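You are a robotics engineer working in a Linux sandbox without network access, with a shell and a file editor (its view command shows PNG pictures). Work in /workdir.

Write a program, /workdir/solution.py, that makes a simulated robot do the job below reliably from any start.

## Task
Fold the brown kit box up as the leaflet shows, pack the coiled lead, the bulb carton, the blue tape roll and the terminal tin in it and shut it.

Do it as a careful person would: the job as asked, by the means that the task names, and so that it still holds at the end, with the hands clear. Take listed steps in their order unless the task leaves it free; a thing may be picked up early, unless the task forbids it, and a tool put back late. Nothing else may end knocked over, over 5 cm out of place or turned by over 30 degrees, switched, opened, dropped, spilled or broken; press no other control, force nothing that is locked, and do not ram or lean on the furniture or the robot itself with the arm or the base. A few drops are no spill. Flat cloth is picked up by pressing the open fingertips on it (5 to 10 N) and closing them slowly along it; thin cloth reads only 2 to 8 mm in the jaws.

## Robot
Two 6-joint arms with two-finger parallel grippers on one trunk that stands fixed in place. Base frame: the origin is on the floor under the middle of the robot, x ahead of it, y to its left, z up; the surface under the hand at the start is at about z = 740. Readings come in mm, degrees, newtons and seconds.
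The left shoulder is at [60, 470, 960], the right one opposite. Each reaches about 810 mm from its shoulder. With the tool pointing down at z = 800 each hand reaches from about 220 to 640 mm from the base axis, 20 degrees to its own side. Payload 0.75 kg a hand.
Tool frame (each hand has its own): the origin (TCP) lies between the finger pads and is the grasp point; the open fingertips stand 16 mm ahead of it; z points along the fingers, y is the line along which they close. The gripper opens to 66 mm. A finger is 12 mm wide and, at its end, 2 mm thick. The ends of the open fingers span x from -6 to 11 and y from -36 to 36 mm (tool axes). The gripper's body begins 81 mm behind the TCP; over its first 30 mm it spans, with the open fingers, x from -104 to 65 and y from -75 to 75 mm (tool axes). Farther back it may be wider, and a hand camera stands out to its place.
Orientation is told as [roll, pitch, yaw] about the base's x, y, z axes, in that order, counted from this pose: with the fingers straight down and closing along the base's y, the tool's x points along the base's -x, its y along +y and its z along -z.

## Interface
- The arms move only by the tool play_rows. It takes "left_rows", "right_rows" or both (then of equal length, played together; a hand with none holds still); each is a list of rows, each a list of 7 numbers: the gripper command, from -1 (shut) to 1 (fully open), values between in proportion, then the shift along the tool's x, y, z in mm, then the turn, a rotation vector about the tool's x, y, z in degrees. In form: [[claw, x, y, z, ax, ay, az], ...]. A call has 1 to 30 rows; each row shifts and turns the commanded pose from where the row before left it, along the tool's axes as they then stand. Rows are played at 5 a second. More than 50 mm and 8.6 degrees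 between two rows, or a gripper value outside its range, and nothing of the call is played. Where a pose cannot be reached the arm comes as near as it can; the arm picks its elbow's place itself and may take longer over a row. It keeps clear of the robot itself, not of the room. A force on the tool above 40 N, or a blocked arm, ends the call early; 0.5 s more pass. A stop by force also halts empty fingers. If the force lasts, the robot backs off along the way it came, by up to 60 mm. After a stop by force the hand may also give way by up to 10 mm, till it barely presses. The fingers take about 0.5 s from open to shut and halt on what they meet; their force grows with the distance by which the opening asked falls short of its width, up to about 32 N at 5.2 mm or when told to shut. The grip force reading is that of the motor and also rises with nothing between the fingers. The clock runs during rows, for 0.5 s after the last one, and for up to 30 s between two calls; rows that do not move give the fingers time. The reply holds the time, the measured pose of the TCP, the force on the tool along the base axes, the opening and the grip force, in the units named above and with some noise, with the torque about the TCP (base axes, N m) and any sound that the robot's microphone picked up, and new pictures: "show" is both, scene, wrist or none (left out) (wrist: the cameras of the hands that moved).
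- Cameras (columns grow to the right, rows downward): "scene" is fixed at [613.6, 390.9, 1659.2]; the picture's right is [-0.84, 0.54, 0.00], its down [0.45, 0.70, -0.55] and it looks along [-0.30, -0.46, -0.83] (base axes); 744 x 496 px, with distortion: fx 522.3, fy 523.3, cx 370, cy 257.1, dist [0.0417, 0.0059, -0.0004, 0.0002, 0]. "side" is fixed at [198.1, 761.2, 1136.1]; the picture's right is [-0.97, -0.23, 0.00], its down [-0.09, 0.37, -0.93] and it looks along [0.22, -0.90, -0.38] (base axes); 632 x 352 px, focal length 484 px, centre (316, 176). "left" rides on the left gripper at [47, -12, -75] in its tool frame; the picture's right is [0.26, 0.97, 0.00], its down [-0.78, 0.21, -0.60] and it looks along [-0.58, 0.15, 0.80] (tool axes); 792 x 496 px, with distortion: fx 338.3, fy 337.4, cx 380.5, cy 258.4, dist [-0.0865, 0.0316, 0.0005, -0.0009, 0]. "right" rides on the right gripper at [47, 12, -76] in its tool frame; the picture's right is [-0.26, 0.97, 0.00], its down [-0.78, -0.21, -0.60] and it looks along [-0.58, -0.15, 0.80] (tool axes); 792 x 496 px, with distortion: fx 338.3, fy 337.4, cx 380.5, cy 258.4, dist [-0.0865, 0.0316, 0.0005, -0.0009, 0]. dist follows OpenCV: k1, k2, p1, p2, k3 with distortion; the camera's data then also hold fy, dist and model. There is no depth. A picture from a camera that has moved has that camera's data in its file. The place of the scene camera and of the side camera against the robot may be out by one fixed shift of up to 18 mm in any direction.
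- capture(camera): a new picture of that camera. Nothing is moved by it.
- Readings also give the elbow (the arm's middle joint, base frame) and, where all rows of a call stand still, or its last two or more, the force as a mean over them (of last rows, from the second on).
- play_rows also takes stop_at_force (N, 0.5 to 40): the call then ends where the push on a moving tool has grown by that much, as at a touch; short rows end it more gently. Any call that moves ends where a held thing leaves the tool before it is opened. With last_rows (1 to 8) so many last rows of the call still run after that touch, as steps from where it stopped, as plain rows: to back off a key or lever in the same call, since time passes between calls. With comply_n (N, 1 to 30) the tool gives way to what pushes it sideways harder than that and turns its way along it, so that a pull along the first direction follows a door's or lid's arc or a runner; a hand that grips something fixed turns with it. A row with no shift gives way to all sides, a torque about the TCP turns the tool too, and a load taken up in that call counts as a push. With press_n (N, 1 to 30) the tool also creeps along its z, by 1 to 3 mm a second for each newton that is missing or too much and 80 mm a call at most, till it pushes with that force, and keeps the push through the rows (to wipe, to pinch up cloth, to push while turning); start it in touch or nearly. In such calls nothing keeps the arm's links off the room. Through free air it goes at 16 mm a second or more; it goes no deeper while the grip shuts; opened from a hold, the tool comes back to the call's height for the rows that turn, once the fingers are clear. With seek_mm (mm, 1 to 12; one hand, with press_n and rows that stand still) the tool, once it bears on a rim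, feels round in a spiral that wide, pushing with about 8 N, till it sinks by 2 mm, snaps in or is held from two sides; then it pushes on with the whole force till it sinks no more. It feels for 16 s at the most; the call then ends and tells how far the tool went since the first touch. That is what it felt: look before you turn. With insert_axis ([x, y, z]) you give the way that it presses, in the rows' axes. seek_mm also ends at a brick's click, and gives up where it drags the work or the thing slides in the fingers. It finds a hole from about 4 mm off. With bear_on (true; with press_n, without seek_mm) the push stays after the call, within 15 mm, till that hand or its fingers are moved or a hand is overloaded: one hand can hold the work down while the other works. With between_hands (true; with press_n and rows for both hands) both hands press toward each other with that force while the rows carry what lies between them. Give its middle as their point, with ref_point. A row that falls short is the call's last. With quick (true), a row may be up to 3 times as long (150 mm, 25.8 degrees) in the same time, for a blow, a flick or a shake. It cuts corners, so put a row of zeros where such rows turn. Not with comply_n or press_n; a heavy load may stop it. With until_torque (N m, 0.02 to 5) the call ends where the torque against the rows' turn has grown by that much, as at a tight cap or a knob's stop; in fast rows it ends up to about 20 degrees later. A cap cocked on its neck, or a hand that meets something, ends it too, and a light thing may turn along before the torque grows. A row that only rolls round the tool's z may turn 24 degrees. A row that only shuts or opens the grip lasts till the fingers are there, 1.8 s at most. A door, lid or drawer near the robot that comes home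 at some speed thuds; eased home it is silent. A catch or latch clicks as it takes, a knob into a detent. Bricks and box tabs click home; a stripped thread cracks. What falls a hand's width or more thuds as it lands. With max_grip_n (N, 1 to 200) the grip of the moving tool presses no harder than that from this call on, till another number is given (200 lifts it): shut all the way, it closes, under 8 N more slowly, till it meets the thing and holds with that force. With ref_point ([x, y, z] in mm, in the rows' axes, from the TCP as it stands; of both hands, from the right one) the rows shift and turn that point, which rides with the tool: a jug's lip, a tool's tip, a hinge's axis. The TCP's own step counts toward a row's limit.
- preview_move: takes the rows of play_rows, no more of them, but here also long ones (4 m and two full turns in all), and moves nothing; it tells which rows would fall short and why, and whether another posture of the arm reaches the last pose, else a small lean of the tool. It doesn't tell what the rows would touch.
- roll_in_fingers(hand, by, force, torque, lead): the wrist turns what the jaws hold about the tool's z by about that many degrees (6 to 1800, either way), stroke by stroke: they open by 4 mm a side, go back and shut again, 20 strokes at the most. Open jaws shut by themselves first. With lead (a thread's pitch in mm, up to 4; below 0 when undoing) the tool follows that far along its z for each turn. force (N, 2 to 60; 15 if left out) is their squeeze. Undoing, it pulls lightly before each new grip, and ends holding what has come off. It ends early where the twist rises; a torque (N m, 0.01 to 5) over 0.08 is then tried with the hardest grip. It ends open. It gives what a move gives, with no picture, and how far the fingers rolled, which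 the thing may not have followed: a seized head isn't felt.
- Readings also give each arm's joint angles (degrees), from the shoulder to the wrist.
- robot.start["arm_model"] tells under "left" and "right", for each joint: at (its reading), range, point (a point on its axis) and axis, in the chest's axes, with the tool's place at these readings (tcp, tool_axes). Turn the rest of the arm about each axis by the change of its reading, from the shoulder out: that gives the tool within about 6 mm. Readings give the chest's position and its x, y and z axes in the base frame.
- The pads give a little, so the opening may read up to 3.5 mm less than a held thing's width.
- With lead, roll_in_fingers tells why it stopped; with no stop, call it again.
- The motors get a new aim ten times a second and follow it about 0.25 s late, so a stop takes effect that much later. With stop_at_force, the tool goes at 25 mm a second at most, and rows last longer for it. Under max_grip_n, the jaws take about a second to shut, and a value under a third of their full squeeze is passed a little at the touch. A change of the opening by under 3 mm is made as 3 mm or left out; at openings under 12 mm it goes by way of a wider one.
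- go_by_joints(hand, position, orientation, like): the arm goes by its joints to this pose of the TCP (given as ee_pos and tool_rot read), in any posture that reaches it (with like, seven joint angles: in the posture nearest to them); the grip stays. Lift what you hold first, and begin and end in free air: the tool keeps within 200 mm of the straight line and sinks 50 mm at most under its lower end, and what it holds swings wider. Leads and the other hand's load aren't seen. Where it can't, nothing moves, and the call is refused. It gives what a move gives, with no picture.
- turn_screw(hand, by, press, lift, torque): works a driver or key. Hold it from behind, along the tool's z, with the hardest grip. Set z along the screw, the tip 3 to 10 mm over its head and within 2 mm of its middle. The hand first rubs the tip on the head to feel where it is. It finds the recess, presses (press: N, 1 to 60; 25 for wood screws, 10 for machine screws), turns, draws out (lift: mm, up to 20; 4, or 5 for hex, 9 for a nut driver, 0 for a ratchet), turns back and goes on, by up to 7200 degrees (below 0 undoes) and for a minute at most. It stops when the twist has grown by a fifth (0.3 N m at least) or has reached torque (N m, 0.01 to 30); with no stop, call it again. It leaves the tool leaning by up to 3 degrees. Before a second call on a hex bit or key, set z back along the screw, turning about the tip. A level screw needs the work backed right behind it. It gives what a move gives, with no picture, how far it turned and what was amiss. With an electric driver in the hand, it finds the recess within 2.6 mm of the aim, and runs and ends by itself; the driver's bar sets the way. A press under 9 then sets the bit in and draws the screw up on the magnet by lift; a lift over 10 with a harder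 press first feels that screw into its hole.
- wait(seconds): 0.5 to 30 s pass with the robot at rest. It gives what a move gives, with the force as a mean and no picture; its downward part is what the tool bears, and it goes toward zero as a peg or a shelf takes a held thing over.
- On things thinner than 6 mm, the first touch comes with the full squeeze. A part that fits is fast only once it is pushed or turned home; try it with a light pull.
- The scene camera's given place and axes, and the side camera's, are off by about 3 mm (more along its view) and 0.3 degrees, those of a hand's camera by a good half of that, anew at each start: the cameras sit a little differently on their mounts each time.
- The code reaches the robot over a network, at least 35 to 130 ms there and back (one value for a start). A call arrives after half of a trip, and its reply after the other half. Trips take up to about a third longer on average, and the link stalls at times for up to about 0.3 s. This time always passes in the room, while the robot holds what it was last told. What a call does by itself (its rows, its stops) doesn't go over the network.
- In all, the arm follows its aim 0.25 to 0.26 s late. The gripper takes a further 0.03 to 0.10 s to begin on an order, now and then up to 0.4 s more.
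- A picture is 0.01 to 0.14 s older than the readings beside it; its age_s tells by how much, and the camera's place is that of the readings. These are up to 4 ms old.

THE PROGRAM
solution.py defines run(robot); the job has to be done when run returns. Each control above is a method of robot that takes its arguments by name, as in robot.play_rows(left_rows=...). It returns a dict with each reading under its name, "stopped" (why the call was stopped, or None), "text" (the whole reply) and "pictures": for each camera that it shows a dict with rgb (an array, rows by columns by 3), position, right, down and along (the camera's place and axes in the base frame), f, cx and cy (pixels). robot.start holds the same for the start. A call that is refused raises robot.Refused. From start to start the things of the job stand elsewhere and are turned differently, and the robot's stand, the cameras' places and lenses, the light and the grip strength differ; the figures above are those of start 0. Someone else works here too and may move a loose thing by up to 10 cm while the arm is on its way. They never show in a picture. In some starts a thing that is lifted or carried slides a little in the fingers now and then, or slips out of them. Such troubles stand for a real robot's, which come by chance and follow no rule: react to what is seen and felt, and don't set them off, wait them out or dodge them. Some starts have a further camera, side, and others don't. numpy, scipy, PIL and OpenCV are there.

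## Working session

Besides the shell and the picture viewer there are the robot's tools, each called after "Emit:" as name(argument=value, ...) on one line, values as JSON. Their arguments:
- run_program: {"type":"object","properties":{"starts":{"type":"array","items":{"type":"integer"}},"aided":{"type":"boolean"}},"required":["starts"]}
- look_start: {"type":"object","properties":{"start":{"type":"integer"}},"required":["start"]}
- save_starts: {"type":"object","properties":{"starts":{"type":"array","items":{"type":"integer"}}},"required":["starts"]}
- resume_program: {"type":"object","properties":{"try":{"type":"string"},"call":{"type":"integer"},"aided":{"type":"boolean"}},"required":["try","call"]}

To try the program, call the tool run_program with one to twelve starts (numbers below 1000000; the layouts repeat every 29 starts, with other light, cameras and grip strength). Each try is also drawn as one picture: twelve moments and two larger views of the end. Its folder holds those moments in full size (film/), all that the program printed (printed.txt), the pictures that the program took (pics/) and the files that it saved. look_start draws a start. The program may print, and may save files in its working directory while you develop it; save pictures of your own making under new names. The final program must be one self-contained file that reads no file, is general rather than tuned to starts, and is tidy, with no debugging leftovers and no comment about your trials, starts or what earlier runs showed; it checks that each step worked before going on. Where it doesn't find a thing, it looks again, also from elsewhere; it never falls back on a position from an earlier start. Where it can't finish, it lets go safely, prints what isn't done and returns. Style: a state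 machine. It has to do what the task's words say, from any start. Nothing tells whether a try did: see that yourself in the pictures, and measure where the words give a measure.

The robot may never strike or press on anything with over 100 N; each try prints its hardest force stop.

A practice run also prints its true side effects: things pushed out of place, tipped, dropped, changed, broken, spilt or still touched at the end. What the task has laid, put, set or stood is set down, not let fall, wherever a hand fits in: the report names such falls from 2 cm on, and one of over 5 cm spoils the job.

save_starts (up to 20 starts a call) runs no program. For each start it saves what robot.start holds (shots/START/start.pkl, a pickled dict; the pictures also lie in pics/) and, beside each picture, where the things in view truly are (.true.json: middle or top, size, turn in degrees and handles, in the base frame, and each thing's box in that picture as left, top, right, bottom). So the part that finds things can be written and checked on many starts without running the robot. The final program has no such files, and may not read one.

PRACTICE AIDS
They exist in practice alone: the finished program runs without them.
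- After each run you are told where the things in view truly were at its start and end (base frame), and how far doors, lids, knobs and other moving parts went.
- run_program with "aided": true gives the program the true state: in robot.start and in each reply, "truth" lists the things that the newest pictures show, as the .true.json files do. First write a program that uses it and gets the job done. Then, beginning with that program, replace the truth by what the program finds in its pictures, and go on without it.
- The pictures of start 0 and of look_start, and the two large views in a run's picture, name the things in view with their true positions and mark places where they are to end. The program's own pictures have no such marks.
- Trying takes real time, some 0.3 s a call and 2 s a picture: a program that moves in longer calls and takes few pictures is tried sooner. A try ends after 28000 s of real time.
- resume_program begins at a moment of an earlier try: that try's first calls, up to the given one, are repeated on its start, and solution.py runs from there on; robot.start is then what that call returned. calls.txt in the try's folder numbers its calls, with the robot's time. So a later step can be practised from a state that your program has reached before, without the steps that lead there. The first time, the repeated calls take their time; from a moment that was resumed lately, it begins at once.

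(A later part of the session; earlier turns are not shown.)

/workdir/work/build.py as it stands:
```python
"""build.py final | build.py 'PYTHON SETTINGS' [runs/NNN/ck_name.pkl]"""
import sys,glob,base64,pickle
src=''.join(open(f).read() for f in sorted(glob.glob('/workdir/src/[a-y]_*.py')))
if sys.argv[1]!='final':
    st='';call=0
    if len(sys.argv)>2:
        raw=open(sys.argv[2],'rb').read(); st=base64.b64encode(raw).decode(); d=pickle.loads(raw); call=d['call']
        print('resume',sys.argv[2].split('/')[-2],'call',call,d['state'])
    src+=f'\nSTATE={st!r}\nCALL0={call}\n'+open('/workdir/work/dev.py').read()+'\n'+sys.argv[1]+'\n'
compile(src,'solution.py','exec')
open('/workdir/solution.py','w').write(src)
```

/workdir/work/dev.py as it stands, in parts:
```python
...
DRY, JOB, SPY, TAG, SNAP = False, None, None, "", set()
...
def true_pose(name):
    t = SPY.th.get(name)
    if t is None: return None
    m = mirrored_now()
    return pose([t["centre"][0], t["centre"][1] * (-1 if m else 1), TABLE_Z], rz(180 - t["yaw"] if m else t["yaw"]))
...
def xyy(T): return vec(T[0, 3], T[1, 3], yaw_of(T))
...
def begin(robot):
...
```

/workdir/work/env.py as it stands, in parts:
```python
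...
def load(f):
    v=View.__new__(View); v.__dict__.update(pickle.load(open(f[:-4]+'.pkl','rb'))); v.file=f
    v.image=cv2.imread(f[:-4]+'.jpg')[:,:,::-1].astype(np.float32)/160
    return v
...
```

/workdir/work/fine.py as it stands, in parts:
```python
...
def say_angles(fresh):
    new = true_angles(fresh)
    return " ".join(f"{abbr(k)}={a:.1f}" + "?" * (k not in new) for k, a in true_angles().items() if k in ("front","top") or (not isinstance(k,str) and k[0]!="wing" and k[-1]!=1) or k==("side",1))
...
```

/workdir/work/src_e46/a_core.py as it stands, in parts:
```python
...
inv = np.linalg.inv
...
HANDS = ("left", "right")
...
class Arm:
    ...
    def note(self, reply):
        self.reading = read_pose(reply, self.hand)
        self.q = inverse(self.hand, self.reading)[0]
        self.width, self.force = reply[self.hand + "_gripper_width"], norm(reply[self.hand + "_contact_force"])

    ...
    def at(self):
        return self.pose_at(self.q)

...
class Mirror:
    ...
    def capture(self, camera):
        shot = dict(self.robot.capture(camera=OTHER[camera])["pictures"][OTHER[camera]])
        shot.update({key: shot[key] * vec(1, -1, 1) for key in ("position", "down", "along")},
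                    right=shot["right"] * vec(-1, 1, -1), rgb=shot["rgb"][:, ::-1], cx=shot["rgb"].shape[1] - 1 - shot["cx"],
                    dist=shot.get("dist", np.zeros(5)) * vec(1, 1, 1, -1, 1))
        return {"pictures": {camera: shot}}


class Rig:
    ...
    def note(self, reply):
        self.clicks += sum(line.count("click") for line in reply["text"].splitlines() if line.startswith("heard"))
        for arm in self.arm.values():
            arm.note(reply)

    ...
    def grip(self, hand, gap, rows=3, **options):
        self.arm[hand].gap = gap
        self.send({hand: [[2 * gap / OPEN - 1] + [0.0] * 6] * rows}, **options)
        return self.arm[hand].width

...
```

Emit:
resume_program(try="072_start123", call=105, aided=true)

```text
start 123: the program ran to its end; ended at 212 s after 3 calls; force stops 0; side effects: kit box front is still touched; kit box roll is still touched; kit box inner is still touched; picture: runs/074_start123/film.png
truly, at the start (base frame, mm): brown kit box middle [467.0, -9.0, 741.0], turned 166.0 degrees; coiled lead middle [319.0, 206.0, 750.0], turned -110.0 degrees; brown kit box inside top [467.0, -10.0, 742.0], turned 166.0 degrees; bulb carton middle [545.0, 248.0, 754.0], turned -24.0 degrees; blue tape roll middle [642.0, 240.0, 749.0], turned 16.0 degrees; terminal tin middle [501.0, -426.0, 750.0], turned -54.0 degrees; brown kit box right back ear middle [331.0, -90.0, 741.0], turned to 0.0 degrees (shut 90.0, open 0.0); brown kit box right front ear middle [384.0, 127.0, 741.0], turned to -0.0 degrees (shut 90.0, open 0.0); brown kit box right lid wing middle [314.0, -201.0, 741.0], turned to 0.0 degrees (shut 90.0, open 0.0); brown kit box back wall middle [440.0, -117.0, 741.0], turned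 to -0.0 degrees (shut 90.0, open 0.0); brown kit box inner wall middle [507.0, 156.0, 741.0], turned to -0.0 degrees (shut 90.0, open 0.0); brown kit box right side middle [358.0, 18.0, 741.0], turned to -0.0 degrees (shut 90.0, open 0.0); brown kit box wall top middle [501.0, 128.0, 741.0], turned to -0.0 degrees (shut 90.0, open 0.0); brown kit box front wall middle [494.0, 100.0, 741.0], turned to -0.0 degrees (shut 90.0, open 0.0); brown kit box lid middle [415.0, -222.0, 741.0], turned to 0.0 degrees (shut 90.0, open 0.0); brown kit box left back ear middle [550.0, -144.0, 741.0], turned to 0.0 degrees (shut 90.0, open 0.0)
truly, at the end (base frame, mm): brown kit box middle [309.0, 15.0, 741.0], turned -178.0 degrees; coiled lead middle [459.0, 341.0, 750.0], turned -83.0 degrees; brown kit box inside top [309.0, 14.0, 742.0], turned -178.0 degrees; bulb carton middle [570.0, 329.0, 754.0], turned -15.0 degrees; blue tape roll middle [642.0, 240.0, 749.0], turned 16.0 degrees; terminal tin middle [501.0, -426.0, 750.0], turned -54.0 degrees; brown kit box wall top middle [304.0, 150.0, 766.0], turned to 26.5 degrees (shut 90.0, open 0.0); brown kit box inner wall middle [304.0, 167.0, 789.0], turned to 2.5 degrees (shut 90.0, open 0.0); brown kit box front wall middle [305.0, 125.0, 752.0], turned to 25.2 degrees (shut 90.0, open 0.0); brown kit box right back ear middle [201.0, -100.0, 741.0], turned to 0.3 degrees (shut 90.0, open 0.0); brown kit box left front ear middle [418.0, 131.0, 741.0], turned to 0.1 degrees (shut 90.0, open 0.0); brown kit box right side middle [197.0, 11.0, 741.0], turned to -1.5 degrees (shut 90.0, open 0.0); brown kit box back wall middle [313.0, -97.0, 741.0], turned to -0.0 degrees (shut 90.0, open 0.0); brown kit box left side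 middle [422.0, 19.0, 741.0], turned to 0.1 degrees (shut 90.0, open 0.0); brown kit box right front ear middle [193.0, 123.0, 741.0], turned to 0.0 degrees (shut 90.0, open 0.0); brown kit box right lid wing middle [214.0, -212.0, 741.0], turned to 0.1 degrees (shut 90.0, open 0.0)
truly, parts that move: brown kit box right back ear turns from 90 (shut) to 0 (open) degrees: 0 at the start, 0 to 0.3 on the way, 0.3 at the end; brown kit box right front ear turns from 90 (shut) to 0 (open) degrees: -0 at the start, -0 to -0 on the way, 0 at the end; brown kit box right lid wing turns from 90 (shut) to 0 (open) degrees: 0 at the start, 0 to 0.1 on the way, 0.1 at the end; brown kit box back wall turns from 90 (shut) to 0 (open) degrees: -0 at the start, -0 to 0.1 on the way, -0 at the end; brown kit box inner wall turns from 90 (shut) to 0 (open) degrees: -0 at the start, -0 to 2.6 on the way, 2.5 at the end; brown kit box right side turns from 90 (shut) to 0 (open) degrees: -0 at the start, -6.4 to -0 on the way, -1.5 at the end; brown kit box wall top turns from 90 (shut) to 0 (open) degrees: -0 at the start, -0.2 to 26.5 on the way, 26.5 at the end; brown kit box front wall turns from 90 (shut) to 0 (open) degrees: -0 at the start, -0 to 25.3 on the way, 25.2 at the end
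box [ 309.   15. -178.] 0 front=25 top=26
left [ -39.5 -122.6   15.7] [ 0.7  5.2 -8.5] 7.9 20.43575298343567
right [89.2 58.7 21.8] [ 3.5 -3.6 -8.7] 0.0 9.604686356149273
```

```bash
cd /workdir; cat > /tmp/set.py <<'EOF'
def run(robot):
    job, state = begin(robot)
    job.rig.note(robot.start)
    def show():
        SPY.n = 0; SPY.th = {}
        for c in ("left", "right", "scene"):
            job.rig.robot.capture(camera=c)
        T = true_pose("brown kit box")
        print("box", xyy(T), SPY.th["brown kit box"].get("tilt"), say_angles(0))
        for h in HANDS:
            a = job.arm[h]; print(h, a.at[:3, 3], (inv(T) @ a.at)[:3, 3], (inv(T) @ a.at)[:3, 2] * 10, a.width, a.force)
    show()
    job.rig.grip(F, 0, 4)
    show()
EOF
python3 work/build.py "$(cat /tmp/set.py)" runs/073_start123/ck_05.pkl; grep "look" runs/073_start123/dev.txt | head -4; grep -A8 "^\[05" runs/073_start123/trace.txt | cut -c1-150; python3 -c "
import pickle;d=pickle.load(open('/workdir/runs/073_start123/ck_05.pkl','rb'));print(d['data']['box'][:2,3],d['data']['edge'][:2,3])"
```

```text
resume 073_start123 call 99 get hold of the blank
   look 70: moved [-0.2 -0.3  0.1] err [-2.  -1.5  0.4] ['298/0.010'] | 
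   look 85: moved [-31.6  -6.2   0.4] err [-2.7  0.5  0.3] ['287/0.008'] | 
   look 99: moved [-2.6 -1.6  1.3] err [-2.3  0.1 -0.1] ['249/0.007'] | 
   look 124: moved [ 1.3 -0.9 -0.8] err [-2.5 -1.2  0.4] ['109/0.005'] | top=49
[05 @99 203s] get hold of the blank
  100 crease_front.go | B [98.1 49.2 10.5] m[-2.2 -0.9  2.5] w0.0
      true [ 2.3 -0.1  0.1] tilt 0 
  102 crease_front.settle | B [100.7  50.3   7.3] m[ 0.4  0.2 -0.7] w0.0
  103 crease_front.shift | B [99.9 47.6 -4.7] m[-0.5 -2.5  0.6] w0.0
      true [ 7.2 -1.2  0.1] tilt 21 
  105 crease_front.settle | B [101.2  48.6  -6.3] m[ 0.9 -1.6 -1. ] w0.0
  106 crease_front.settle | B [101.4  49.8  -6.5] m[ 1.  -0.3 -1.2] w0.0
  107 crease_front.catch.go | F [ -21.6 -197.4   32.6] m[-1.6  1.2  2.2] w54.0
[ 3.20264113e+02 -5.67770526e-02] [245.80402864   0.        ]
```

Emit:
resume_program(try="072_start123", call=103, aided=true)

```text
start 123: the program ran to its end; ended at 209 s after 7 calls; force stops 0; side effects: kit box front is still touched; kit box roll is still touched; kit box inner is still touched; kit box right side is still touched; picture: runs/075_start123/film.png
truly, at the start (base frame, mm): brown kit box middle [467.0, -9.0, 741.0], turned 166.0 degrees; coiled lead middle [319.0, 206.0, 750.0], turned -110.0 degrees; brown kit box inside top [467.0, -10.0, 742.0], turned 166.0 degrees; bulb carton middle [545.0, 248.0, 754.0], turned -24.0 degrees; blue tape roll middle [642.0, 240.0, 749.0], turned 16.0 degrees; terminal tin middle [501.0, -426.0, 750.0], turned -54.0 degrees; brown kit box right back ear middle [331.0, -90.0, 741.0], turned to 0.0 degrees (shut 90.0, open 0.0); brown kit box right front ear middle [384.0, 127.0, 741.0], turned to -0.0 degrees (shut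 90.0, open 0.0); brown kit box right lid wing middle [314.0, -201.0, 741.0], turned to 0.0 degrees (shut 90.0, open 0.0); brown kit box back wall middle [440.0, -117.0, 741.0], turned to -0.0 degrees (shut 90.0, open 0.0); brown kit box inner wall middle [507.0, 156.0, 741.0], turned to -0.0 degrees (shut 90.0, open 0.0); brown kit box right side middle [358.0, 18.0, 741.0], turned to -0.0 degrees (shut 90.0, open 0.0); brown kit box wall top middle [501.0, 128.0, 741.0], turned to -0.0 degrees (shut 90.0, open 0.0); brown kit box front wall middle [494.0, 100.0, 741.0], turned to -0.0 degrees (shut 90.0, open 0.0); brown kit box lid middle [415.0, -222.0, 741.0], turned to 0.0 degrees (shut 90.0, open 0.0); brown kit box left back ear middle [550.0, -144.0, 741.0], turned to 0.0 degrees (shut 90.0, open 0.0)
truly, at the end (base frame, mm): brown kit box middle [310.0, 15.0, 757.0], turned -174.0 degrees; coiled lead middle [459.0, 341.0, 750.0], turned -83.0 degrees; brown kit box inside top [310.0, 14.0, 758.0], turned -174.0 degrees; bulb carton middle [570.0, 329.0, 754.0], turned -15.0 degrees; blue tape roll middle [642.0, 240.0, 749.0], turned 16.0 degrees; terminal tin middle [501.0, -426.0, 750.0], turned -54.0 degrees; brown kit box wall top middle [294.0, 153.0, 770.0], turned to 9.2 degrees (shut 90.0, open 0.0); brown kit box inner wall middle [289.0, 179.0, 782.0], turned to 2.6 degrees (shut 90.0, open 0.0); brown kit box front wall middle [299.0, 126.0, 762.0], turned to 16.2 degrees (shut 90.0, open 0.0); brown kit box right back ear middle [212.0, -106.0, 732.0], turned to 0.0 degrees (shut 90.0, open 0.0); brown kit box right side middle [202.0, 4.0, 730.0], turned to -6.4 degrees (shut 90.0, open 0.0); brown kit box left front ear middle [409.0,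 137.0, 779.0], turned to 0.1 degrees (shut 90.0, open 0.0); brown kit box back wall middle [321.0, -96.0, 759.0], turned to 0.1 degrees (shut 90.0, open 0.0); brown kit box left side middle [420.0, 26.0, 781.0], turned to -0.0 degrees (shut 90.0, open 0.0); brown kit box right front ear middle [191.0, 116.0, 728.0], turned to 0.0 degrees (shut 90.0, open 0.0); brown kit box right lid wing middle [231.0, -217.0, 740.0], turned to 0.1 degrees (shut 90.0, open 0.0)
truly, parts that move: brown kit box right back ear turns from 90 (shut) to 0 (open) degrees: 0 at the start, 0 to 0 on the way, 0 at the end; brown kit box right front ear turns from 90 (shut) to 0 (open) degrees: -0 at the start, -0 to -0 on the way, 0 at the end; brown kit box right lid wing turns from 90 (shut) to 0 (open) degrees: 0 at the start, 0 to 0.1 on the way, 0.1 at the end; brown kit box back wall turns from 90 (shut) to 0 (open) degrees: -0 at the start, -0 to 0.1 on the way, 0.1 at the end; brown kit box inner wall turns from 90 (shut) to 0 (open) degrees: -0 at the start, -0 to 2.6 on the way, 2.6 at the end; brown kit box right side turns from 90 (shut) to 0 (open) degrees: -0 at the start, -6.4 to -0 on the way, -6.4 at the end; brown kit box wall top turns from 90 (shut) to 0 (open) degrees: -0 at the start, -0.2 to 9.4 on the way, 9.2 at the end; brown kit box front wall turns from 90 (shut) to 0 (open) degrees: -0 at the start, -0 to 16.2 on the way, 16.2 at the end
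box [ 308.   16. -174.] 19 
left [334.1 144.2 769.7] [ -39.4 -124.8   29.7] [-0.1  8.7 -5. ] 53.6 5.068530358989674
right [219.1 -44.4 735. ] [94.7 50.7 -5. ] [ 3.3 -3.8 -8.6] 0.0 1.797220075561143
box [ 310.   15. -174.] 12 Sn=-6 front=16 top=9 inner=3
left [334.8 142.  771.7] [ -38.  -123.7   31.7] [-0.1  8.7 -4.9] 4.3 5.277309920783504
right [218.2 -43.9 735.7] [97.5 49.  -4.3] [ 3.3 -3.8 -8.6] 0.0 2.9427877939124327
```

```bash
cd /workdir; ls; ls work | head -100; wc -l src/*.py; cat src/u_job.py
```

```text
pics
runs
shots
solution.py
src
start0
work
a.png
build.py
cal.pkl
cal2.pkl
cal3.py
d.sh
dev.py
dry.py
e1.py
e10.py
e11.py
e12.py
e13.py
e14.py
e15.py
e16.py
e17.py
e18.py
e19.py
e2.py
e20.py
e21.py
e22.py
e23.py
e24.py
e25.py
e26.py
e27.py
e28.py
e29.py
e3.py
e30.py
e31.py
e32.py
e33.py
e34.py
e35.py
e36.py
e37.py
e38.py
e39.py
e4.py
e40.py
e41.py
e42.py
e43.py
e44.py
e45.py
e46.py
e47.py
e5.py
e6.py
e7.py
e8.py
e9.py
ed.py
env.py
errm.py
fine.py
flat.py
fr2.py
fric.py
geo.py
geom.py
hm.py
items.py
last.sh
lay.py
lib0.py
old
old_vision.py
ortho.py
plat.py
refine.py
s.png
sheet.py
snap.py
src_e40
src_e46
stiff.py
sum.sh
t.py
t.sh
t0.py
t1.py
t2.py
t3.py
t4.py
t5.py
t6.py
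template.png
tips.py
tr.sh
vs.py
  355 src/a_core.py
   44 src/b_box.py
  367 src/c_vision.py
  136 src/d_hands.py
  758 src/u_job.py
 1660 total


# ---------------------------------------------------------------- the job

F, B = HANDS  # the left hand works at the box's front, the right one at its lid
FAR, NEAR = -1, 1
BODY_X = 212  # at the table's height the fingers keep this far from the robot's middle
CAUGHT = 30  # how far a pinch bends the panel that it takes
# Where the hands pass low beyond the box's ends.
HAND_LANES = np.array([(x, y, TABLE_Z) for y, x0, x1 in ((335, 335, 385), (270, 335, 530), (-410, 400, 450))
                       for x in np.linspace(x0, x1, 5)])
SIDES, WINGS = ([(panel, s) for s in (FAR, NEAR)] for panel in ("side", "wing"))


def place(x, y):
    return pose([x, y, TABLE_Z], rz(180))


def tilted(side, angle, pivot):
    """The motion that rolls the box so that this side comes off the table."""
    return pose([-side * pivot, 0, 0], ry(-side * angle)) @ pose([side * pivot, 0, 0])


def check(condition, complaint):
    if not condition:
        raise Trouble(complaint)


class Bench:
    """What is known of the table, the box and the things, and the moves that all steps share."""

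    def __init__(self, robot):
        self.rig = Rig(robot)
        self.arm, self.faults = self.rig.arm, (Trouble, robot.Refused, np.linalg.LinAlgError)
        self.box, self.angles, self.edge, self.items, self.spots = None, {}, None, {}, None
        self.handle = None  # the front hand's pose in the box's frame while it holds the box
        self.load = None  # the hand that carries a thing, the thing's name, and the hand's pose for setting it down
        self.views = []  # the first pictures, kept till the table is surveyed
        self.unsure = ()  # the creases that the present step is working
        self.middle = 0  # the place along the box that the back hand looks at
        self.attempt = 0

    # ------------------------------------------------------------ moves

    def way_to(self, hand, T, height):
        start = raised(self.arm[hand].aim, height)
        return [start] + swing(hand, start, raised(T, height)) + [T]

    def go(self, hand, T, gap, height=110):
        """Up, across and down to T."""
        way = self.way_to(hand, T, height)
        self.rig.move({hand: way}, gaps={hand: [self.arm[hand].gap] + [gap] * (len(way) - 1)})

    def shift(self, hand, *v, speed=25.0):
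        self.rig.move({hand: shifted(self.arm[hand].aim, *v)}, speed)

    def lookout(self, hand, height=200):
        """A pose on the hand's own side from which it sees the box."""
        s = SIGN[hand]
        x, y, _ = apply(self.box, [30, self.middle if hand == B else 0, 0])
        return within_reach(hand, aimed([x, y - s * (height - 45), TABLE_Z + height], 78 * s, 90))

    def park(self, hand):
        self.go(hand, aimed([330, -400 * SIGN[hand], TABLE_Z + 240], 0, 90), OPEN)

    def hold(self, hand, point, heading, dip=60, roll=0, force=10, above=15):
        """Presses on a point of the box with two fingertips."""
        T = self.box @ aimed([*point, CARD][:3], heading, dip, roll)
        self.go(hand, shifted(T, 0, 0, above), 0)
        self.rig.settle(hand, within=1.5)
        self.rig.move({hand: T}, 6)
        self.rig.bear(hand, force)

    def let_up(self, hand):
        self.rig.bear(hand, 0)
        self.shift(hand, 0, 0, 20, speed=8)

    def pinch(self, hand, least=0.6, most=3.5):
        check(least < self.rig.grip(hand, 0, 4) < most, "a pinch missed the card")

    def let_go(self, hand, gap=OPEN, back=45):
        self.rig.grip(hand, gap)
        self.handle = None if hand == F else self.handle
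        self.rig.move({hand: self.arm[hand].aim @ pose([0, 0, -back])}, 12)

    def release_all(self):
        """Sets down what is carried and takes both hands off the work."""
        load, self.load, self.handle = self.load, None, None
        if load:
            hand, name, T = load
            self.rig.wait(1)
            if self.arm[hand].width > 20:
                self.go(hand, shifted(T, 0, 0, 8), 0, 73)
                self.rig.move({hand: T}, 3)
            self.items[name] = pose([*self.arm[hand].at[:2, 3], TABLE_Z], self.items[name][:3, :3])
        for hand in (B, F):
            arm = self.arm[hand]
            if arm.push.any():
                self.rig.bear(hand, 0)
            arm.trim[:] = 0
            self.rig.grip(hand, min(OPEN, arm.width + 14), max_grip_n=200)
            if arm.aim[2, 3] < TABLE_Z + 170:
                back = arm.aim @ pose([0, 0, -70])
                self.rig.move({hand: back if inverse(hand, back)[1] > 1 else shifted(arm.aim, 0, 0, 45)}, 10)

    def recover(self):
        self.release_all()
        if self.edge is not None:
            self.look(*self.unsure)

    # ------------------------------------------------------------ looking

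    def views_from(self, poses):
        for hand, T in poses:
            self.go(hand, T, OPEN)
            if self.arm[hand].width < OPEN - 3:
                self.rig.grip(hand, OPEN)
            yield self.rig.picture(hand)

    def look(self, *unsure, hands=HANDS):
        """Finds the box and its creases anew with the free hands, searching for the unsure creases' angles."""
        hands = hands if self.handle is None else [B]
        near = [[(26, 6)]] + [[(0, 0), (26, 6)]] * bool(unsure)
        for height, plans in ((200, near), (280, [[(156, 36), (91, 12)]]), (330, [[(221, 66), (91, 12)]])):
            views = list(self.views_from([(h, self.lookout(h, height)) for h in hands]))
            fits = [find_box(views, self.box, self.angles, unsure, plan) for plan in plans]
            misfit, box, angles = min(fits, key=lambda fit: fit[0])
            if misfit < 0.06:
                self.box = box
                self.angles.update({crease: angles[crease] for name in unsure for crease in stances(name)[0]})
                if self.handle is not None:
                    self.handle = inv(box) @ self.arm[F].aim
                return
        raise Trouble("the box isn't to be seen")

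    def overhead(self, hand, x, y):
        """A pose from which a hand looks down on the table round this place."""
        return within_reach(hand, aimed([x, y, TABLE_Z + 260], 0, 97))

    def scan_poses(self, hand, wide):
        places = [(320, 250), (320, 450)] + wide * [(470, 560), (520, 350), (520, 170), (330, 60)]
        return [(hand, self.overhead(hand, x, -y * SIGN[hand])) for x, y in places]

    def hunt(self, name):
        """Searches the whole table for a thing."""
        for hand in HANDS:
            self.park(OTHER[hand])
            for view in self.views_from(self.scan_poses(hand, True)):
                item = best_sighting([view], ITEMS[name])
                if item is not None:
                    self.items[name] = item
                    return
        raise Trouble(f"the {name} isn't to be seen")

    # ------------------------------------------------------------ moving things

    def hand_for(self, name):
        return F if self.items[name][1, 3] > 0 else B

    def plan_carry(self, hand, name, destinations, height):
        """The best grasp (in the thing's frame) that has room and a destination in reach, the width there, and that pose."""
        arm, item = self.arm[hand], self.items[name]
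        rim = apply(self.box, placed(RIM, self.angles))
        obstacles = np.vstack([rim[rim[:, 2] > TABLE_Z + 5]]
                              + [apply(T, item_corners(ITEMS[other])) for other, T in self.items.items() if other != name])
        for grasp, width, cost in item_grasps(arm, item, ITEMS[name]):
            if not in_the_way(grasp, min(OPEN, width + 32), obstacles):
                for goal in destinations(hand, item, grasp, cost):
                    if arm.reaches(goal, raised(goal, height + 7), raised(goal @ pose([0, 0, -65]), 95), spare=4):
                        return inv(item) @ grasp, width, goal
        raise Trouble(f"the {name} can't be reached")

    def look_closely(self, hand, name):
        """Finds a thing anew from just above it, and tells whether it lay where it was expected."""
        kind, item = ITEMS[name], self.items[name]
        seen = best_sighting([self.rig.picture(hand)], kind, item)
        if seen is None:
            seen = best_sighting(self.views_from([(hand, self.overhead(hand, *item[:2, 3]))]), kind)
        if seen is None:
            self.hunt(name)
            raise Trouble(f"the {name} has been moved")
        twist = 0 if kind.length == kind.width else wrap(2 * (yaw_of(seen) - yaw_of(item))) / 2
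        self.items[name] = pose(seen[:3, 3], rz(yaw_of(item) + twist))
        return norm((seen - item)[:2, 3]) < 6 and abs(twist) < 8

    def carry_item(self, name, destinations, height):
        """Takes a thing to the first of the hand poses that destinations gives for a grasp, and sets it down there."""
        kind, hand, planned = ITEMS[name], self.hand_for(name), None
        for _ in range(5):
            item = self.items[name]
            if planned is None or norm((item - planned)[:2, 3]) > 12 or abs(wrap(yaw_of(item) - yaw_of(planned))) > 20:
                planned, (grasp, width, goal) = item, self.plan_carry(hand, name, destinations, height)
            self.go(hand, item @ grasp @ pose([0, 0, -50]), OPEN, 95)
            self.rig.settle(hand, within=2)
            if self.look_closely(hand, name):
                break
        grasp = self.items[name] @ grasp
        self.rig.move({hand: grasp @ pose([0, 0, -kind.band[1] - 2])}, 10, gaps={hand: min(OPEN, width + 32)})
        self.rig.settle(hand, within=1)
        self.rig.move({hand: grasp}, 5)
        if self.arm[hand].miss[2] > 3:
            self.rig.settle(hand, within=3, tries=2)
        check(self.arm[hand].miss[2] < 6, f"the hand came down on the {name}")
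        check(width - 6 < self.rig.grip(hand, 0, 8, max_grip_n=14) < 63, f"the hand missed the {name}")
        self.load = hand, name, grasp
        self.go(hand, raised(goal, height + 7), 0, height + 7)
        self.load = hand, name, goal
        self.rig.settle(hand, within=2)
        self.rig.move({hand: shifted(goal, 0, 0, 7)}, 10)
        self.rig.settle(hand, within=1.5, tries=2)
        self.rig.move({hand: goal}, 3)
        check(self.arm[hand].width > width - 8, f"the {name} slipped")
        self.load, self.items[name] = None, goal @ inv(grasp) @ self.items[name]
        self.rig.grip(hand, min(OPEN, self.arm[hand].width + 8), max_grip_n=200)
        self.rig.move({hand: raised(goal @ pose([0, 0, -65]), 70)}, 10)
        self.rig.grip(hand, OPEN)
        seen = best_sighting([self.rig.picture(hand)], kind, self.items[name])
        check(seen is not None, f"the {name} isn't where it was set down")
        self.items[name] = seen

    def set_aside(self, name, keep_free):
        """Moves a thing to the nearest bare spot that is clear of these points and easy to reach."""
        def destinations(hand, item, grasp, _):
            others = np.array([T[:3, 3] for other, T in self.items.items() if other != name])
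            spots = self.spots[(distance_to(self.spots, keep_free) > 68) & (distance_to(self.spots, others) > 88)
                               & (abs(norm((self.spots - shoulder(hand))[:, :2], axis=1) - 420) < 130)]
            for spot in sorted(spots, key=lambda p: norm(p - item[:3, 3])):
                yield pose(spot, rz(heading_from(hand, spot) - heading_from(hand, item[:3, 3]))) @ pose(-item[:3, 3]) @ grasp
        self.carry_item(name, destinations, 40)

    def handy(self, name):
        grasps = item_grasps(self.arm[self.hand_for(name)], self.items[name], ITEMS[name])
        return next(grasps, (0, 0, np.inf))[2] <= 10

    # ------------------------------------------------------------ moving the box

    def at_edge(self, distance, y, farthest=600):
        """A place for the box by the table's edge; the farther off that is, the more toward the back hand."""
        x = self.edge[0, 3]
        return self.edge @ pose([np.clip(farthest - x, 36, distance), y - np.clip(x - 250, 0, 45), 0], rz(180))

    def on_table(self, x, y):
        """A place for the box with enough of its base on the table."""
        return place(max(x, self.edge[0, 3] + 62), y)

    def inland(self):
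        return (inv(self.edge) @ self.box)[0, 3]

    def drag(self, goal):
        """Slides the flat blank with both hands pressed on it."""
        boxes = [blend(self.box, goal, s) for s in np.linspace(0, 1, 5)]
        ways = {h: [pointing(h, apply(box, [0, 10 + 160 * SIGN[h], CARD])) for box in boxes] for h in HANDS}
        for h in HANDS:
            self.go(h, shifted(ways[h][0], 0, 0, 12), 0)
        self.rig.settle(*HANDS, within=2)
        self.rig.move({h: ways[h][0] for h in HANDS}, 4)
        travel = {h: norm((way[-1] - way[0])[:3, 3]) + 1 for h, way in ways.items()}
        for h in HANDS:  # the hand that is the pivot mustn't hold the other one back
            self.rig.bear(h, 2.5 + 6.5 * travel[h] / max(travel.values()))
        self.rig.move({h: ways[h][1:] for h in HANDS}, 7, 2)
        for h in HANDS:
            self.rig.bear(h, 0)
        self.rig.move({h: shifted(self.arm[h].aim, 0, 0, 30) for h in HANDS}, 8)
        self.box = goal

    def slide_box(self, goal):
        for _ in range(7):
            self.look()
            off = inv(goal) @ self.box
            if abs(off[0, 3]) < 7 and abs(off[1, 3]) < 15 and abs(yaw_of(off)) < 2.5:
                return
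            self.drag(blend(self.box, goal, min(1.2, 40 / (abs(yaw_of(off)) + 1))))
        raise Trouble("the flat box doesn't follow the hands")

    def take_box(self):
        """Pinches the box at its front, by the finished wall or else by the raised inner wall."""
        if self.angles.get("front", 0) > 80:
            handle = aimed([0, -82.85, 20], 90, 90, -90)
            self.go(F, self.box @ shifted(handle, 0, 0, 45), 28)
            self.rig.settle(F, within=2)
            self.rig.move({F: self.box @ handle}, 10)
            self.rig.settle(F)
            self.pinch(F, 5, 10)
        else:
            handle = folded("inner", {"top": 48}) @ aimed(panel_point("inner", 0, 25, CARD / 2), 85, 0, -90)
            self.go(F, self.box @ shifted(handle, 0, -32, 0), 58)
< truncated lines 395-563 >
...a wall doesn't stay up")

    def flatten_front(self):
        """Presses the inner wall down again; the ears have to pass just over its crease."""
        way = [self.box @ aimed(apply(folded("top", {"top": a}), [0, -170, 4]), 90, 90 - a / 3) for a in (70, 50, 30, 10, -8)]
        self.go(F, way[0], 0, 90)
        self.rig.move({F: way[1:]}, 6)
        self.rig.bear(F, 9)
        self.rig.wait(5 + 5 * self.attempt)
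        self.let_up(F)
        self.angles["top"] = 15

    def fold_ear(self, hand, name, peak, seconds, rest):
        """Pinches an ear, swings it in to its peak angle and holds it there, so that it springs back to its rest angle."""
        def way(*keys):
            return [self.box @ ear_grasp(name, *key) for a, b in zip(keys, keys[1:])
                    for key in np.linspace(a, b, 2 + int(norm(np.subtract(a, b)) / 4))[1:]]
        start = self.angles[name]
        lead_in = way((88, start), (88, max(start, 24)))
        if self.attempt and hand == F and start < 0:  # with its side leaning in, the ear comes over the flat wall's edge
            lead_in = way((88, start), (135, start), (135, 10), (120, 12), (105, 15), (88, 24))
        self.go(hand, self.box @ ear_grasp(name, 88, start), OPEN, 90)
        self.rig.settle(hand, within=2)
        self.pinch(hand)
        self.rig.move({hand: lead_in})
        if self.arm[hand].width > 2.6:  # it is twisting the fingers apart
            self.rig.move({hand: way((88, 24), (88, start))})
            self.angles[name] = start / 2
            raise Trouble("an ear has caught on the flat wall")
        self.angles[name] = 40
        arc = way((88, max(start, 24)), (88, 115)) + list(takewhile(self.arm[hand].reaches, way((88, 115), (88, peak))))
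        self.rig.move({hand: arc})
        self.rig.wait(seconds)
        check(self.arm[hand].width > 0.6, "an ear slipped")
        self.angles[name] = rest
        self.rig.move({hand: arc[-2:-12:-1]})
        self.rig.grip(hand, 36)
        self.rig.move({hand: raised(self.arm[hand].aim, 90)})

    def fold_ears(self, hand):
        t = int(SIGN[hand])
        self.leave_box(self.on_table(385, 0))
        self.hold(OTHER[hand], (0, -50 * t), 90 * t)
        for name in [("ear", s, t) for s in (FAR, NEAR) if self.angles["ear", s, t] < 60]:
            if hand == F:
                self.flatten_front()
                self.fold_ear(F, name, 140, 5, 81)
            else:  # back ears that stand out would wedge the back wall
                self.fold_ear(B, name, 150, 25, 88)
        self.let_up(OTHER[hand])
        self.look()

    def raise_front(self):
        """Lifts the front wall by the inner wall, so that both stand up for the fingers to get behind."""
        self.take_box()
        grasp = inv(folded("inner", {"top": 48})) @ self.handle

        def way(angles):
            return [self.box @ folded("inner", {"front": a, "top": b}) @ grasp for a, b in angles]
        self.rig.move({F: way((a, 48 - 0.3 * a) for a in range(7, 85, 7))}, 8)
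        self.rig.wait(3)
        self.rig.move({F: way((a, 60 - 0.45 * a) for a in range(77, 44, -7))}, 8)
        self.let_go(F)
        self.angles.update(front=42, top=35, inner=0)

    def sweep_inner(self):
        """With one finger behind the front wall, the other sweeps the inner wall over and down."""
        def key(front, inner, dip):
            foot, inward = vec(-85.7, CARD / 2), vec(sind(front), cosd(front))
            crease = foot + 55 * vec(-cosd(front), sind(front))
            upper = crease + 42 * vec(sind(inner), cosd(inner)) + 2 * vec(-cosd(inner), sind(inner))
            return *upper, ((upper - foot) @ inward + 1) / cosd(front - dip), dip

        def stroke(*keys):
            way = [self.box @ aimed([-15, y - gap / 2 * sind(dip), z - gap / 2 * cosd(dip)], 90, dip, -90)
                   for y, z, gap, dip in keys]
            self.rig.move({F: way}, 5, 4, {F: [gap for _, _, gap, _ in keys]})
        if self.angles.get("inner", 0) > 15:  # it has sprung open, and the fingers straddle it at once
            self.go(F, self.box @ aimed([-15, -140, 30], 90, 42, -90), 54)
            stroke(*[(-49 - 40 * cosd(front), 41 + 40 * sind(front), 54, 42) for front in (20, 40, 60)], key(85, 45, 30))
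        else:
            self.go(F, self.box @ aimed([-15, -168, 44], 90, 40, -90), 14)
            stroke((-160, 50, 14, 40), (-120, 64, 22, 36), key(85, 45, 30))
        self.arm[F].push = -4 * UP
        for keys in ([key(88, 70, 38), key(88, 95, 48)], [key(88, 120, 60)], [key(88, 140, 72)], [key(89, 160, 84)]):
            stroke(*keys)
        self.rig.move({F: self.box @ aimed([-15, -76, 11], 90, 93, -90)}, 3, 3)
        self.angles.update({"front": 90, "top": 86, "inner": 93, **{name: 90 for name in SIDES}})
        self.angles.update({("ear", s, -1): 90 for s in (FAR, NEAR)})
        self.rock_wall(-15)

    def rock_wall(self, x):
        """Pinches the doubled wall and rocks it, which works the inner wall's tabs toward their slots."""
        self.rig.grip(F, 0, 6, max_grip_n=200)
        self.arm[F].push = 0 * UP
        for rocks in range(8):
            if self.rig.clicks >= 2 or rocks >= 3 and self.arm[F].width < 8:
                break
            for dip in (80, 96):
                self.rig.move({F: self.box @ aimed([x, -86 + self.arm[F].width / 2, 14], 90, dip, -90)}, spin=3)
        check(5 < self.arm[F].width < 10, "the inner wall doesn't close up")
        self.rig.grip(F, 30)
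        self.shift(F, 0, 0, 65)

    def wipe_wall(self, x):
        """Strokes down the doubled wall with a light grip, which draws the inner wall down close to the outer one."""
        T = self.box @ aimed([x, -82.5, 26], 90, 90, -90)
        self.go(F, shifted(T, 0, 0, 45), 28)
        self.rig.settle(F, within=2)
        self.rig.move({F: T}, 10)
        self.rig.settle(F)
        self.rig.grip(F, 0, 10, max_grip_n=8)
        self.rig.bear(F, 22)
        self.rig.bear(F, 0)

    def press_wall(self, x, y, force):
        self.hold(F, (x, y, 55), 90, 90, -90, force, 8)
        self.let_up(F)

    def roll_in(self):
        """Folds the front wall up and over the ears, and works at it till its tabs click into their slots."""
        self.unsure = ["front"]
        if self.angles.get("front", 0) < 80:
            flat = max(self.angles.get("front", 0), self.angles.get("inner", 0)) < 25
            if flat:
                self.leave_box(self.on_table(385, 0))
            self.hold(B, (0, 26), -95, 66, 180)
            if flat:
                self.raise_front()
            self.sweep_inner()
        for x in (-15, -45, 45):
            if self.rig.clicks < 2:
                self.press_wall(x, -81.5, 13 + 2 * self.attempt)
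            if self.rig.clicks < 2:
                self.look("front", hands=[F])
                check(self.angles["front"] > 80, "the front wall has sprung open")
                self.wipe_wall(x)
                self.rock_wall(x)
        if self.arm[B].push.any():
            self.let_up(B)
        self.look()
        check(self.rig.clicks >= 2, "the tabs haven't clicked home")

    def pack(self, name):
        def destinations(_, item, grasp, cost):
            for side in (1, -1) if cost < 25 else ():
                slot = self.box @ pose([*ITEMS[name].slot, CARD], rz(90 + 90 * side - atand(grasp[1, 1], grasp[0, 1])))
                yield slot @ pose(-item[:3, 3]) @ grasp
        self.middle = 60
        self.leave_box(self.on_table(378, 0))
        self.park(OTHER[self.hand_for(name)])
        if not self.handy(name):
            self.set_aside(name, apply(self.box, placed(FACES, self.angles)))
        self.carry_item(name, destinations, 66)
        check((abs((inv(self.box) @ self.items[name])[:2, 3]) < 50).all(), f"the {name} isn't in the box")

    def hold_by_tin(self):
        self.hold(F, (*(inv(self.box) @ self.items["terminal tin"])[:2, 3], 22.5), 90, 60, 180, 12)

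    def lift_lid(self):
        """The front hand holds the box down; the other one lifts the lid by its flap, so that the back wall's crease gives."""
        self.middle = 150
        self.leave_box(self.on_table(378, 0))
        self.look("flap")
        self.unsure = ["lid"]
        if self.angles.get("back", 0) > 10:
            return
        self.hold_by_tin()
        grasp = aimed(panel_point("flap", 0, 19, CARD / 2), -90, 0, 90)

        def way(angles):
            return [self.box @ folded("flap", {"back": b, "flap": f}) @ grasp for b, f in angles]
        T, = way([(0, self.angles["flap"] + 3)])
        self.go(B, T @ pose([0, 0, -40]), 28)
        self.rig.settle(B, within=2)
        self.rig.move({B: T}, 8)
        self.pinch(B)
        arc = way((back, min(60, 76 - back / 3)) for back in range(4, 69, 4))
        self.rig.move({B: arc}, 9)
        self.rig.wait(5)
        self.rig.move({B: arc[-2:8:-1]}, 9)
        self.let_go(B)
        self.angles.update(back=16, lid=11)

    def push_lid(self):
        """The back hand gets under the lid and pushes the back wall up and the lid over; the other stays the box."""
        def behind_lid(back, lid, along, dip):
            return self.box @ aimed(apply(folded("lid", {"back": back, "lid": lid}), [0, along, -2]), -90, dip, 90)
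        lid = np.clip(self.angles["lid"], 20, 58)
        if self.angles["back"] + self.angles["lid"] > 60:
            self.back_up(F, 25)
        elif not self.arm[F].push.any():
            self.hold_by_tin()
        way = [behind_lid(back, 0, along, dip) for back, along, dip in
               ((11, 275, 30), (20, 265, 18), (27, 245, 12), (36, 235, 12), (45, 215, 12), (50, 190, 18), (30, 168, 32),
                (13, 150, 42), (15, 132, 42), (30, 125, 42), (50, 124, 42), (70, 124, 42), (89, 126, 40))]
        self.go(B, shifted(way[0], *(self.box[:3, 1] * 95)), 0, 200)
        self.rig.settle(B, within=3, tries=2)
        self.rig.move({B: way}, 8)
        self.rig.wait(10)
        if self.arm[F].push.any():
            self.rig.move({B: way[-2:-4:-1]}, 8)
            self.let_up(F)
            self.rig.move({F: [self.box @ aimed(p, 90, 60, 180) for p in ([20, -40, 70], [0, -130, 90])]})
            self.back_up(F, 25)
            self.rig.move({B: way[-2:]}, 8)
        self.rig.settle(B, within=2, tries=2)
        self.rig.move({B: [behind_lid(88, lid, along, 30) for along in (145, 190, 245)]}, 10)
        self.rig.move({B: [behind_lid(90, a, 245, 32) for a in np.linspace(lid, 62, 7)]}, 8)
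        self.rig.settle(B, within=2)
        self.rig.move({F: self.box @ shifted(inv(self.box) @ self.arm[F].aim, 0, -40, 20)})
        self.angles.update(back=89, lid=62)

    def back_up(self, hand, height):
        """Sets the shut fingertips against the wall on the hand's own side."""
        s = SIGN[hand]
        T = self.box @ aimed([0, 87.5 * s, height], -90 * s, 40, 90 * s)
        self.go(hand, shifted(T, *(self.box[:3, 1] * 15 * s)), 0, 60)
        self.rig.settle(hand, within=2, tries=2)
        self.rig.move({hand: T}, 4)

    def shut(self):
        """The front hand straddles the lid's edge, bends the flap in and lowers it; the other backs the box."""
        def key(slope, flap, lever=25, off=0):
            angles = {"back": 90, "lid": 90 - slope, "flap": flap}
            upper = apply(folded("lid", angles), [0, 282, -1 - off])
            lower = apply(folded("flap", angles), panel_point("flap", 0, lever, -1 - off))
            return self.box @ aimed((upper + lower) / 2, 90, atand(*(upper - lower)[1:]), -90), norm(upper - lower)

        def stroke(*keys):
            self.rig.move({F: [T for T, _ in keys]}, 4, 4, {F: [gap for _, gap in keys]})
        self.unsure = ["lid"]
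        if self.angles["back"] + self.angles["lid"] < 100:
            self.leave_box(self.on_table(378, 0), "lid")
        self.push_lid()
        before = self.box
        self.look(hands=[F])
        check(norm((self.box - before)[:2, 3]) < 20, "the box has slid away")
        self.go(F, *key(28, 58, off=10), 150)
        self.rig.settle(F, within=2)
        stroke(key(28, 58), key(28, 70))
        self.rig.move({B: self.arm[B].aim @ pose([0, 0, -130])})
        self.back_up(B, 45)
        stroke(*[key(28, flap) for flap in range(80, 121, 10)])
        self.rig.settle(F, within=2, tries=2)
        stroke(key(23, 120), key(18, 120), key(14.5, 116))
        check(self.arm[F].miss[2] < 8, "the flap doesn't go in")
        stroke(key(12, 110, 19), key(10, 104, 14))
        stroke(*[(self.box @ aimed([0, -62 - 20 * sind(dip), z - 20 * cosd(dip)], 90, dip, -90), 40)
                 for z, dip in ((74, 66), (63, 76), (55, 84))])
        self.rig.wait(12)
        self.let_go(B, 0)
        self.shift(F, 0, 0, 25, speed=8)
        self.press_wall(0, -82.5, 12)
        self.middle = 60
        self.angles.update(back=88, lid=92, flap=88)
        self.look("lid")
        check(self.angles["lid"] > 80, "the lid doesn't stay shut")


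ATTEMPTS = 5
STEPS = {
    "find the flat box": Job.find_blank,
    "calibrate the arms": Job.calibrate_arms,
    "survey the table": Job.survey_table,
    "make room": Job.make_room,
    "lay the blank over the table's edge": Job.lay_over_edge,
    "get hold of the blank": Job.crease_front,
    "raise the far side": lambda job: job.raise_panel(("side", FAR), job.at_edge(86, -20, 378), 30, -52),
    "raise the near side": lambda job: job.raise_panel(("side", NEAR), place(460, 15), 30, -175),
    "stand the sides up": lambda job: job.stand_up(SIDES, job.on_table(380, 0), F, -45, 50),
    "fold the front ears in": lambda job: job.fold_ears(F),
    "fold the back ears in": lambda job: job.fold_ears(B),
    "roll the front wall in": Job.roll_in,
    "raise the far wing": lambda job: job.raise_panel(("wing", FAR), job.at_edge(90, 80, 385), 225, -45),
    "raise the near wing": lambda job: job.raise_panel(("wing", NEAR), place(460, 120), 225, -175),
    "raise the flap": lambda job: job.raise_panel("flap", job.on_table(380, 60), -20, -70, 120),
    "stand the wings up": lambda job: job.stand_up(WINGS, job.on_table(380, 60), B, 250, 160),
    **{f"pack the {name}": lambda job, name=name: job.pack(name) for name in ITEMS},
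    "lift the lid": Job.lift_lid,
    "shut the box": Job.shut}


def work(job, state):
    """Runs the state machine: a step leads on to the next, names another, or is tried again after a new look."""
    states = list(STEPS) + ["done"]
    while state != "done" and job.attempt < ATTEMPTS:
        try:
            if job.attempt:
                job.recover()
            state, job.attempt, job.unsure = STEPS[state](job) or states[states.index(state) + 1], 0, ()
        except job.faults as trouble:
            print(f"{state}: {trouble}")
            job.attempt += 1
    if state != "done":
        with suppress(*job.faults):
            job.release_all()
            for hand in HANDS:
                job.park(hand)
        print("Not done:", "; ".join(states[states.index(state):-1]))


def run(robot):
    work(Job(robot), "find the flat box")
```

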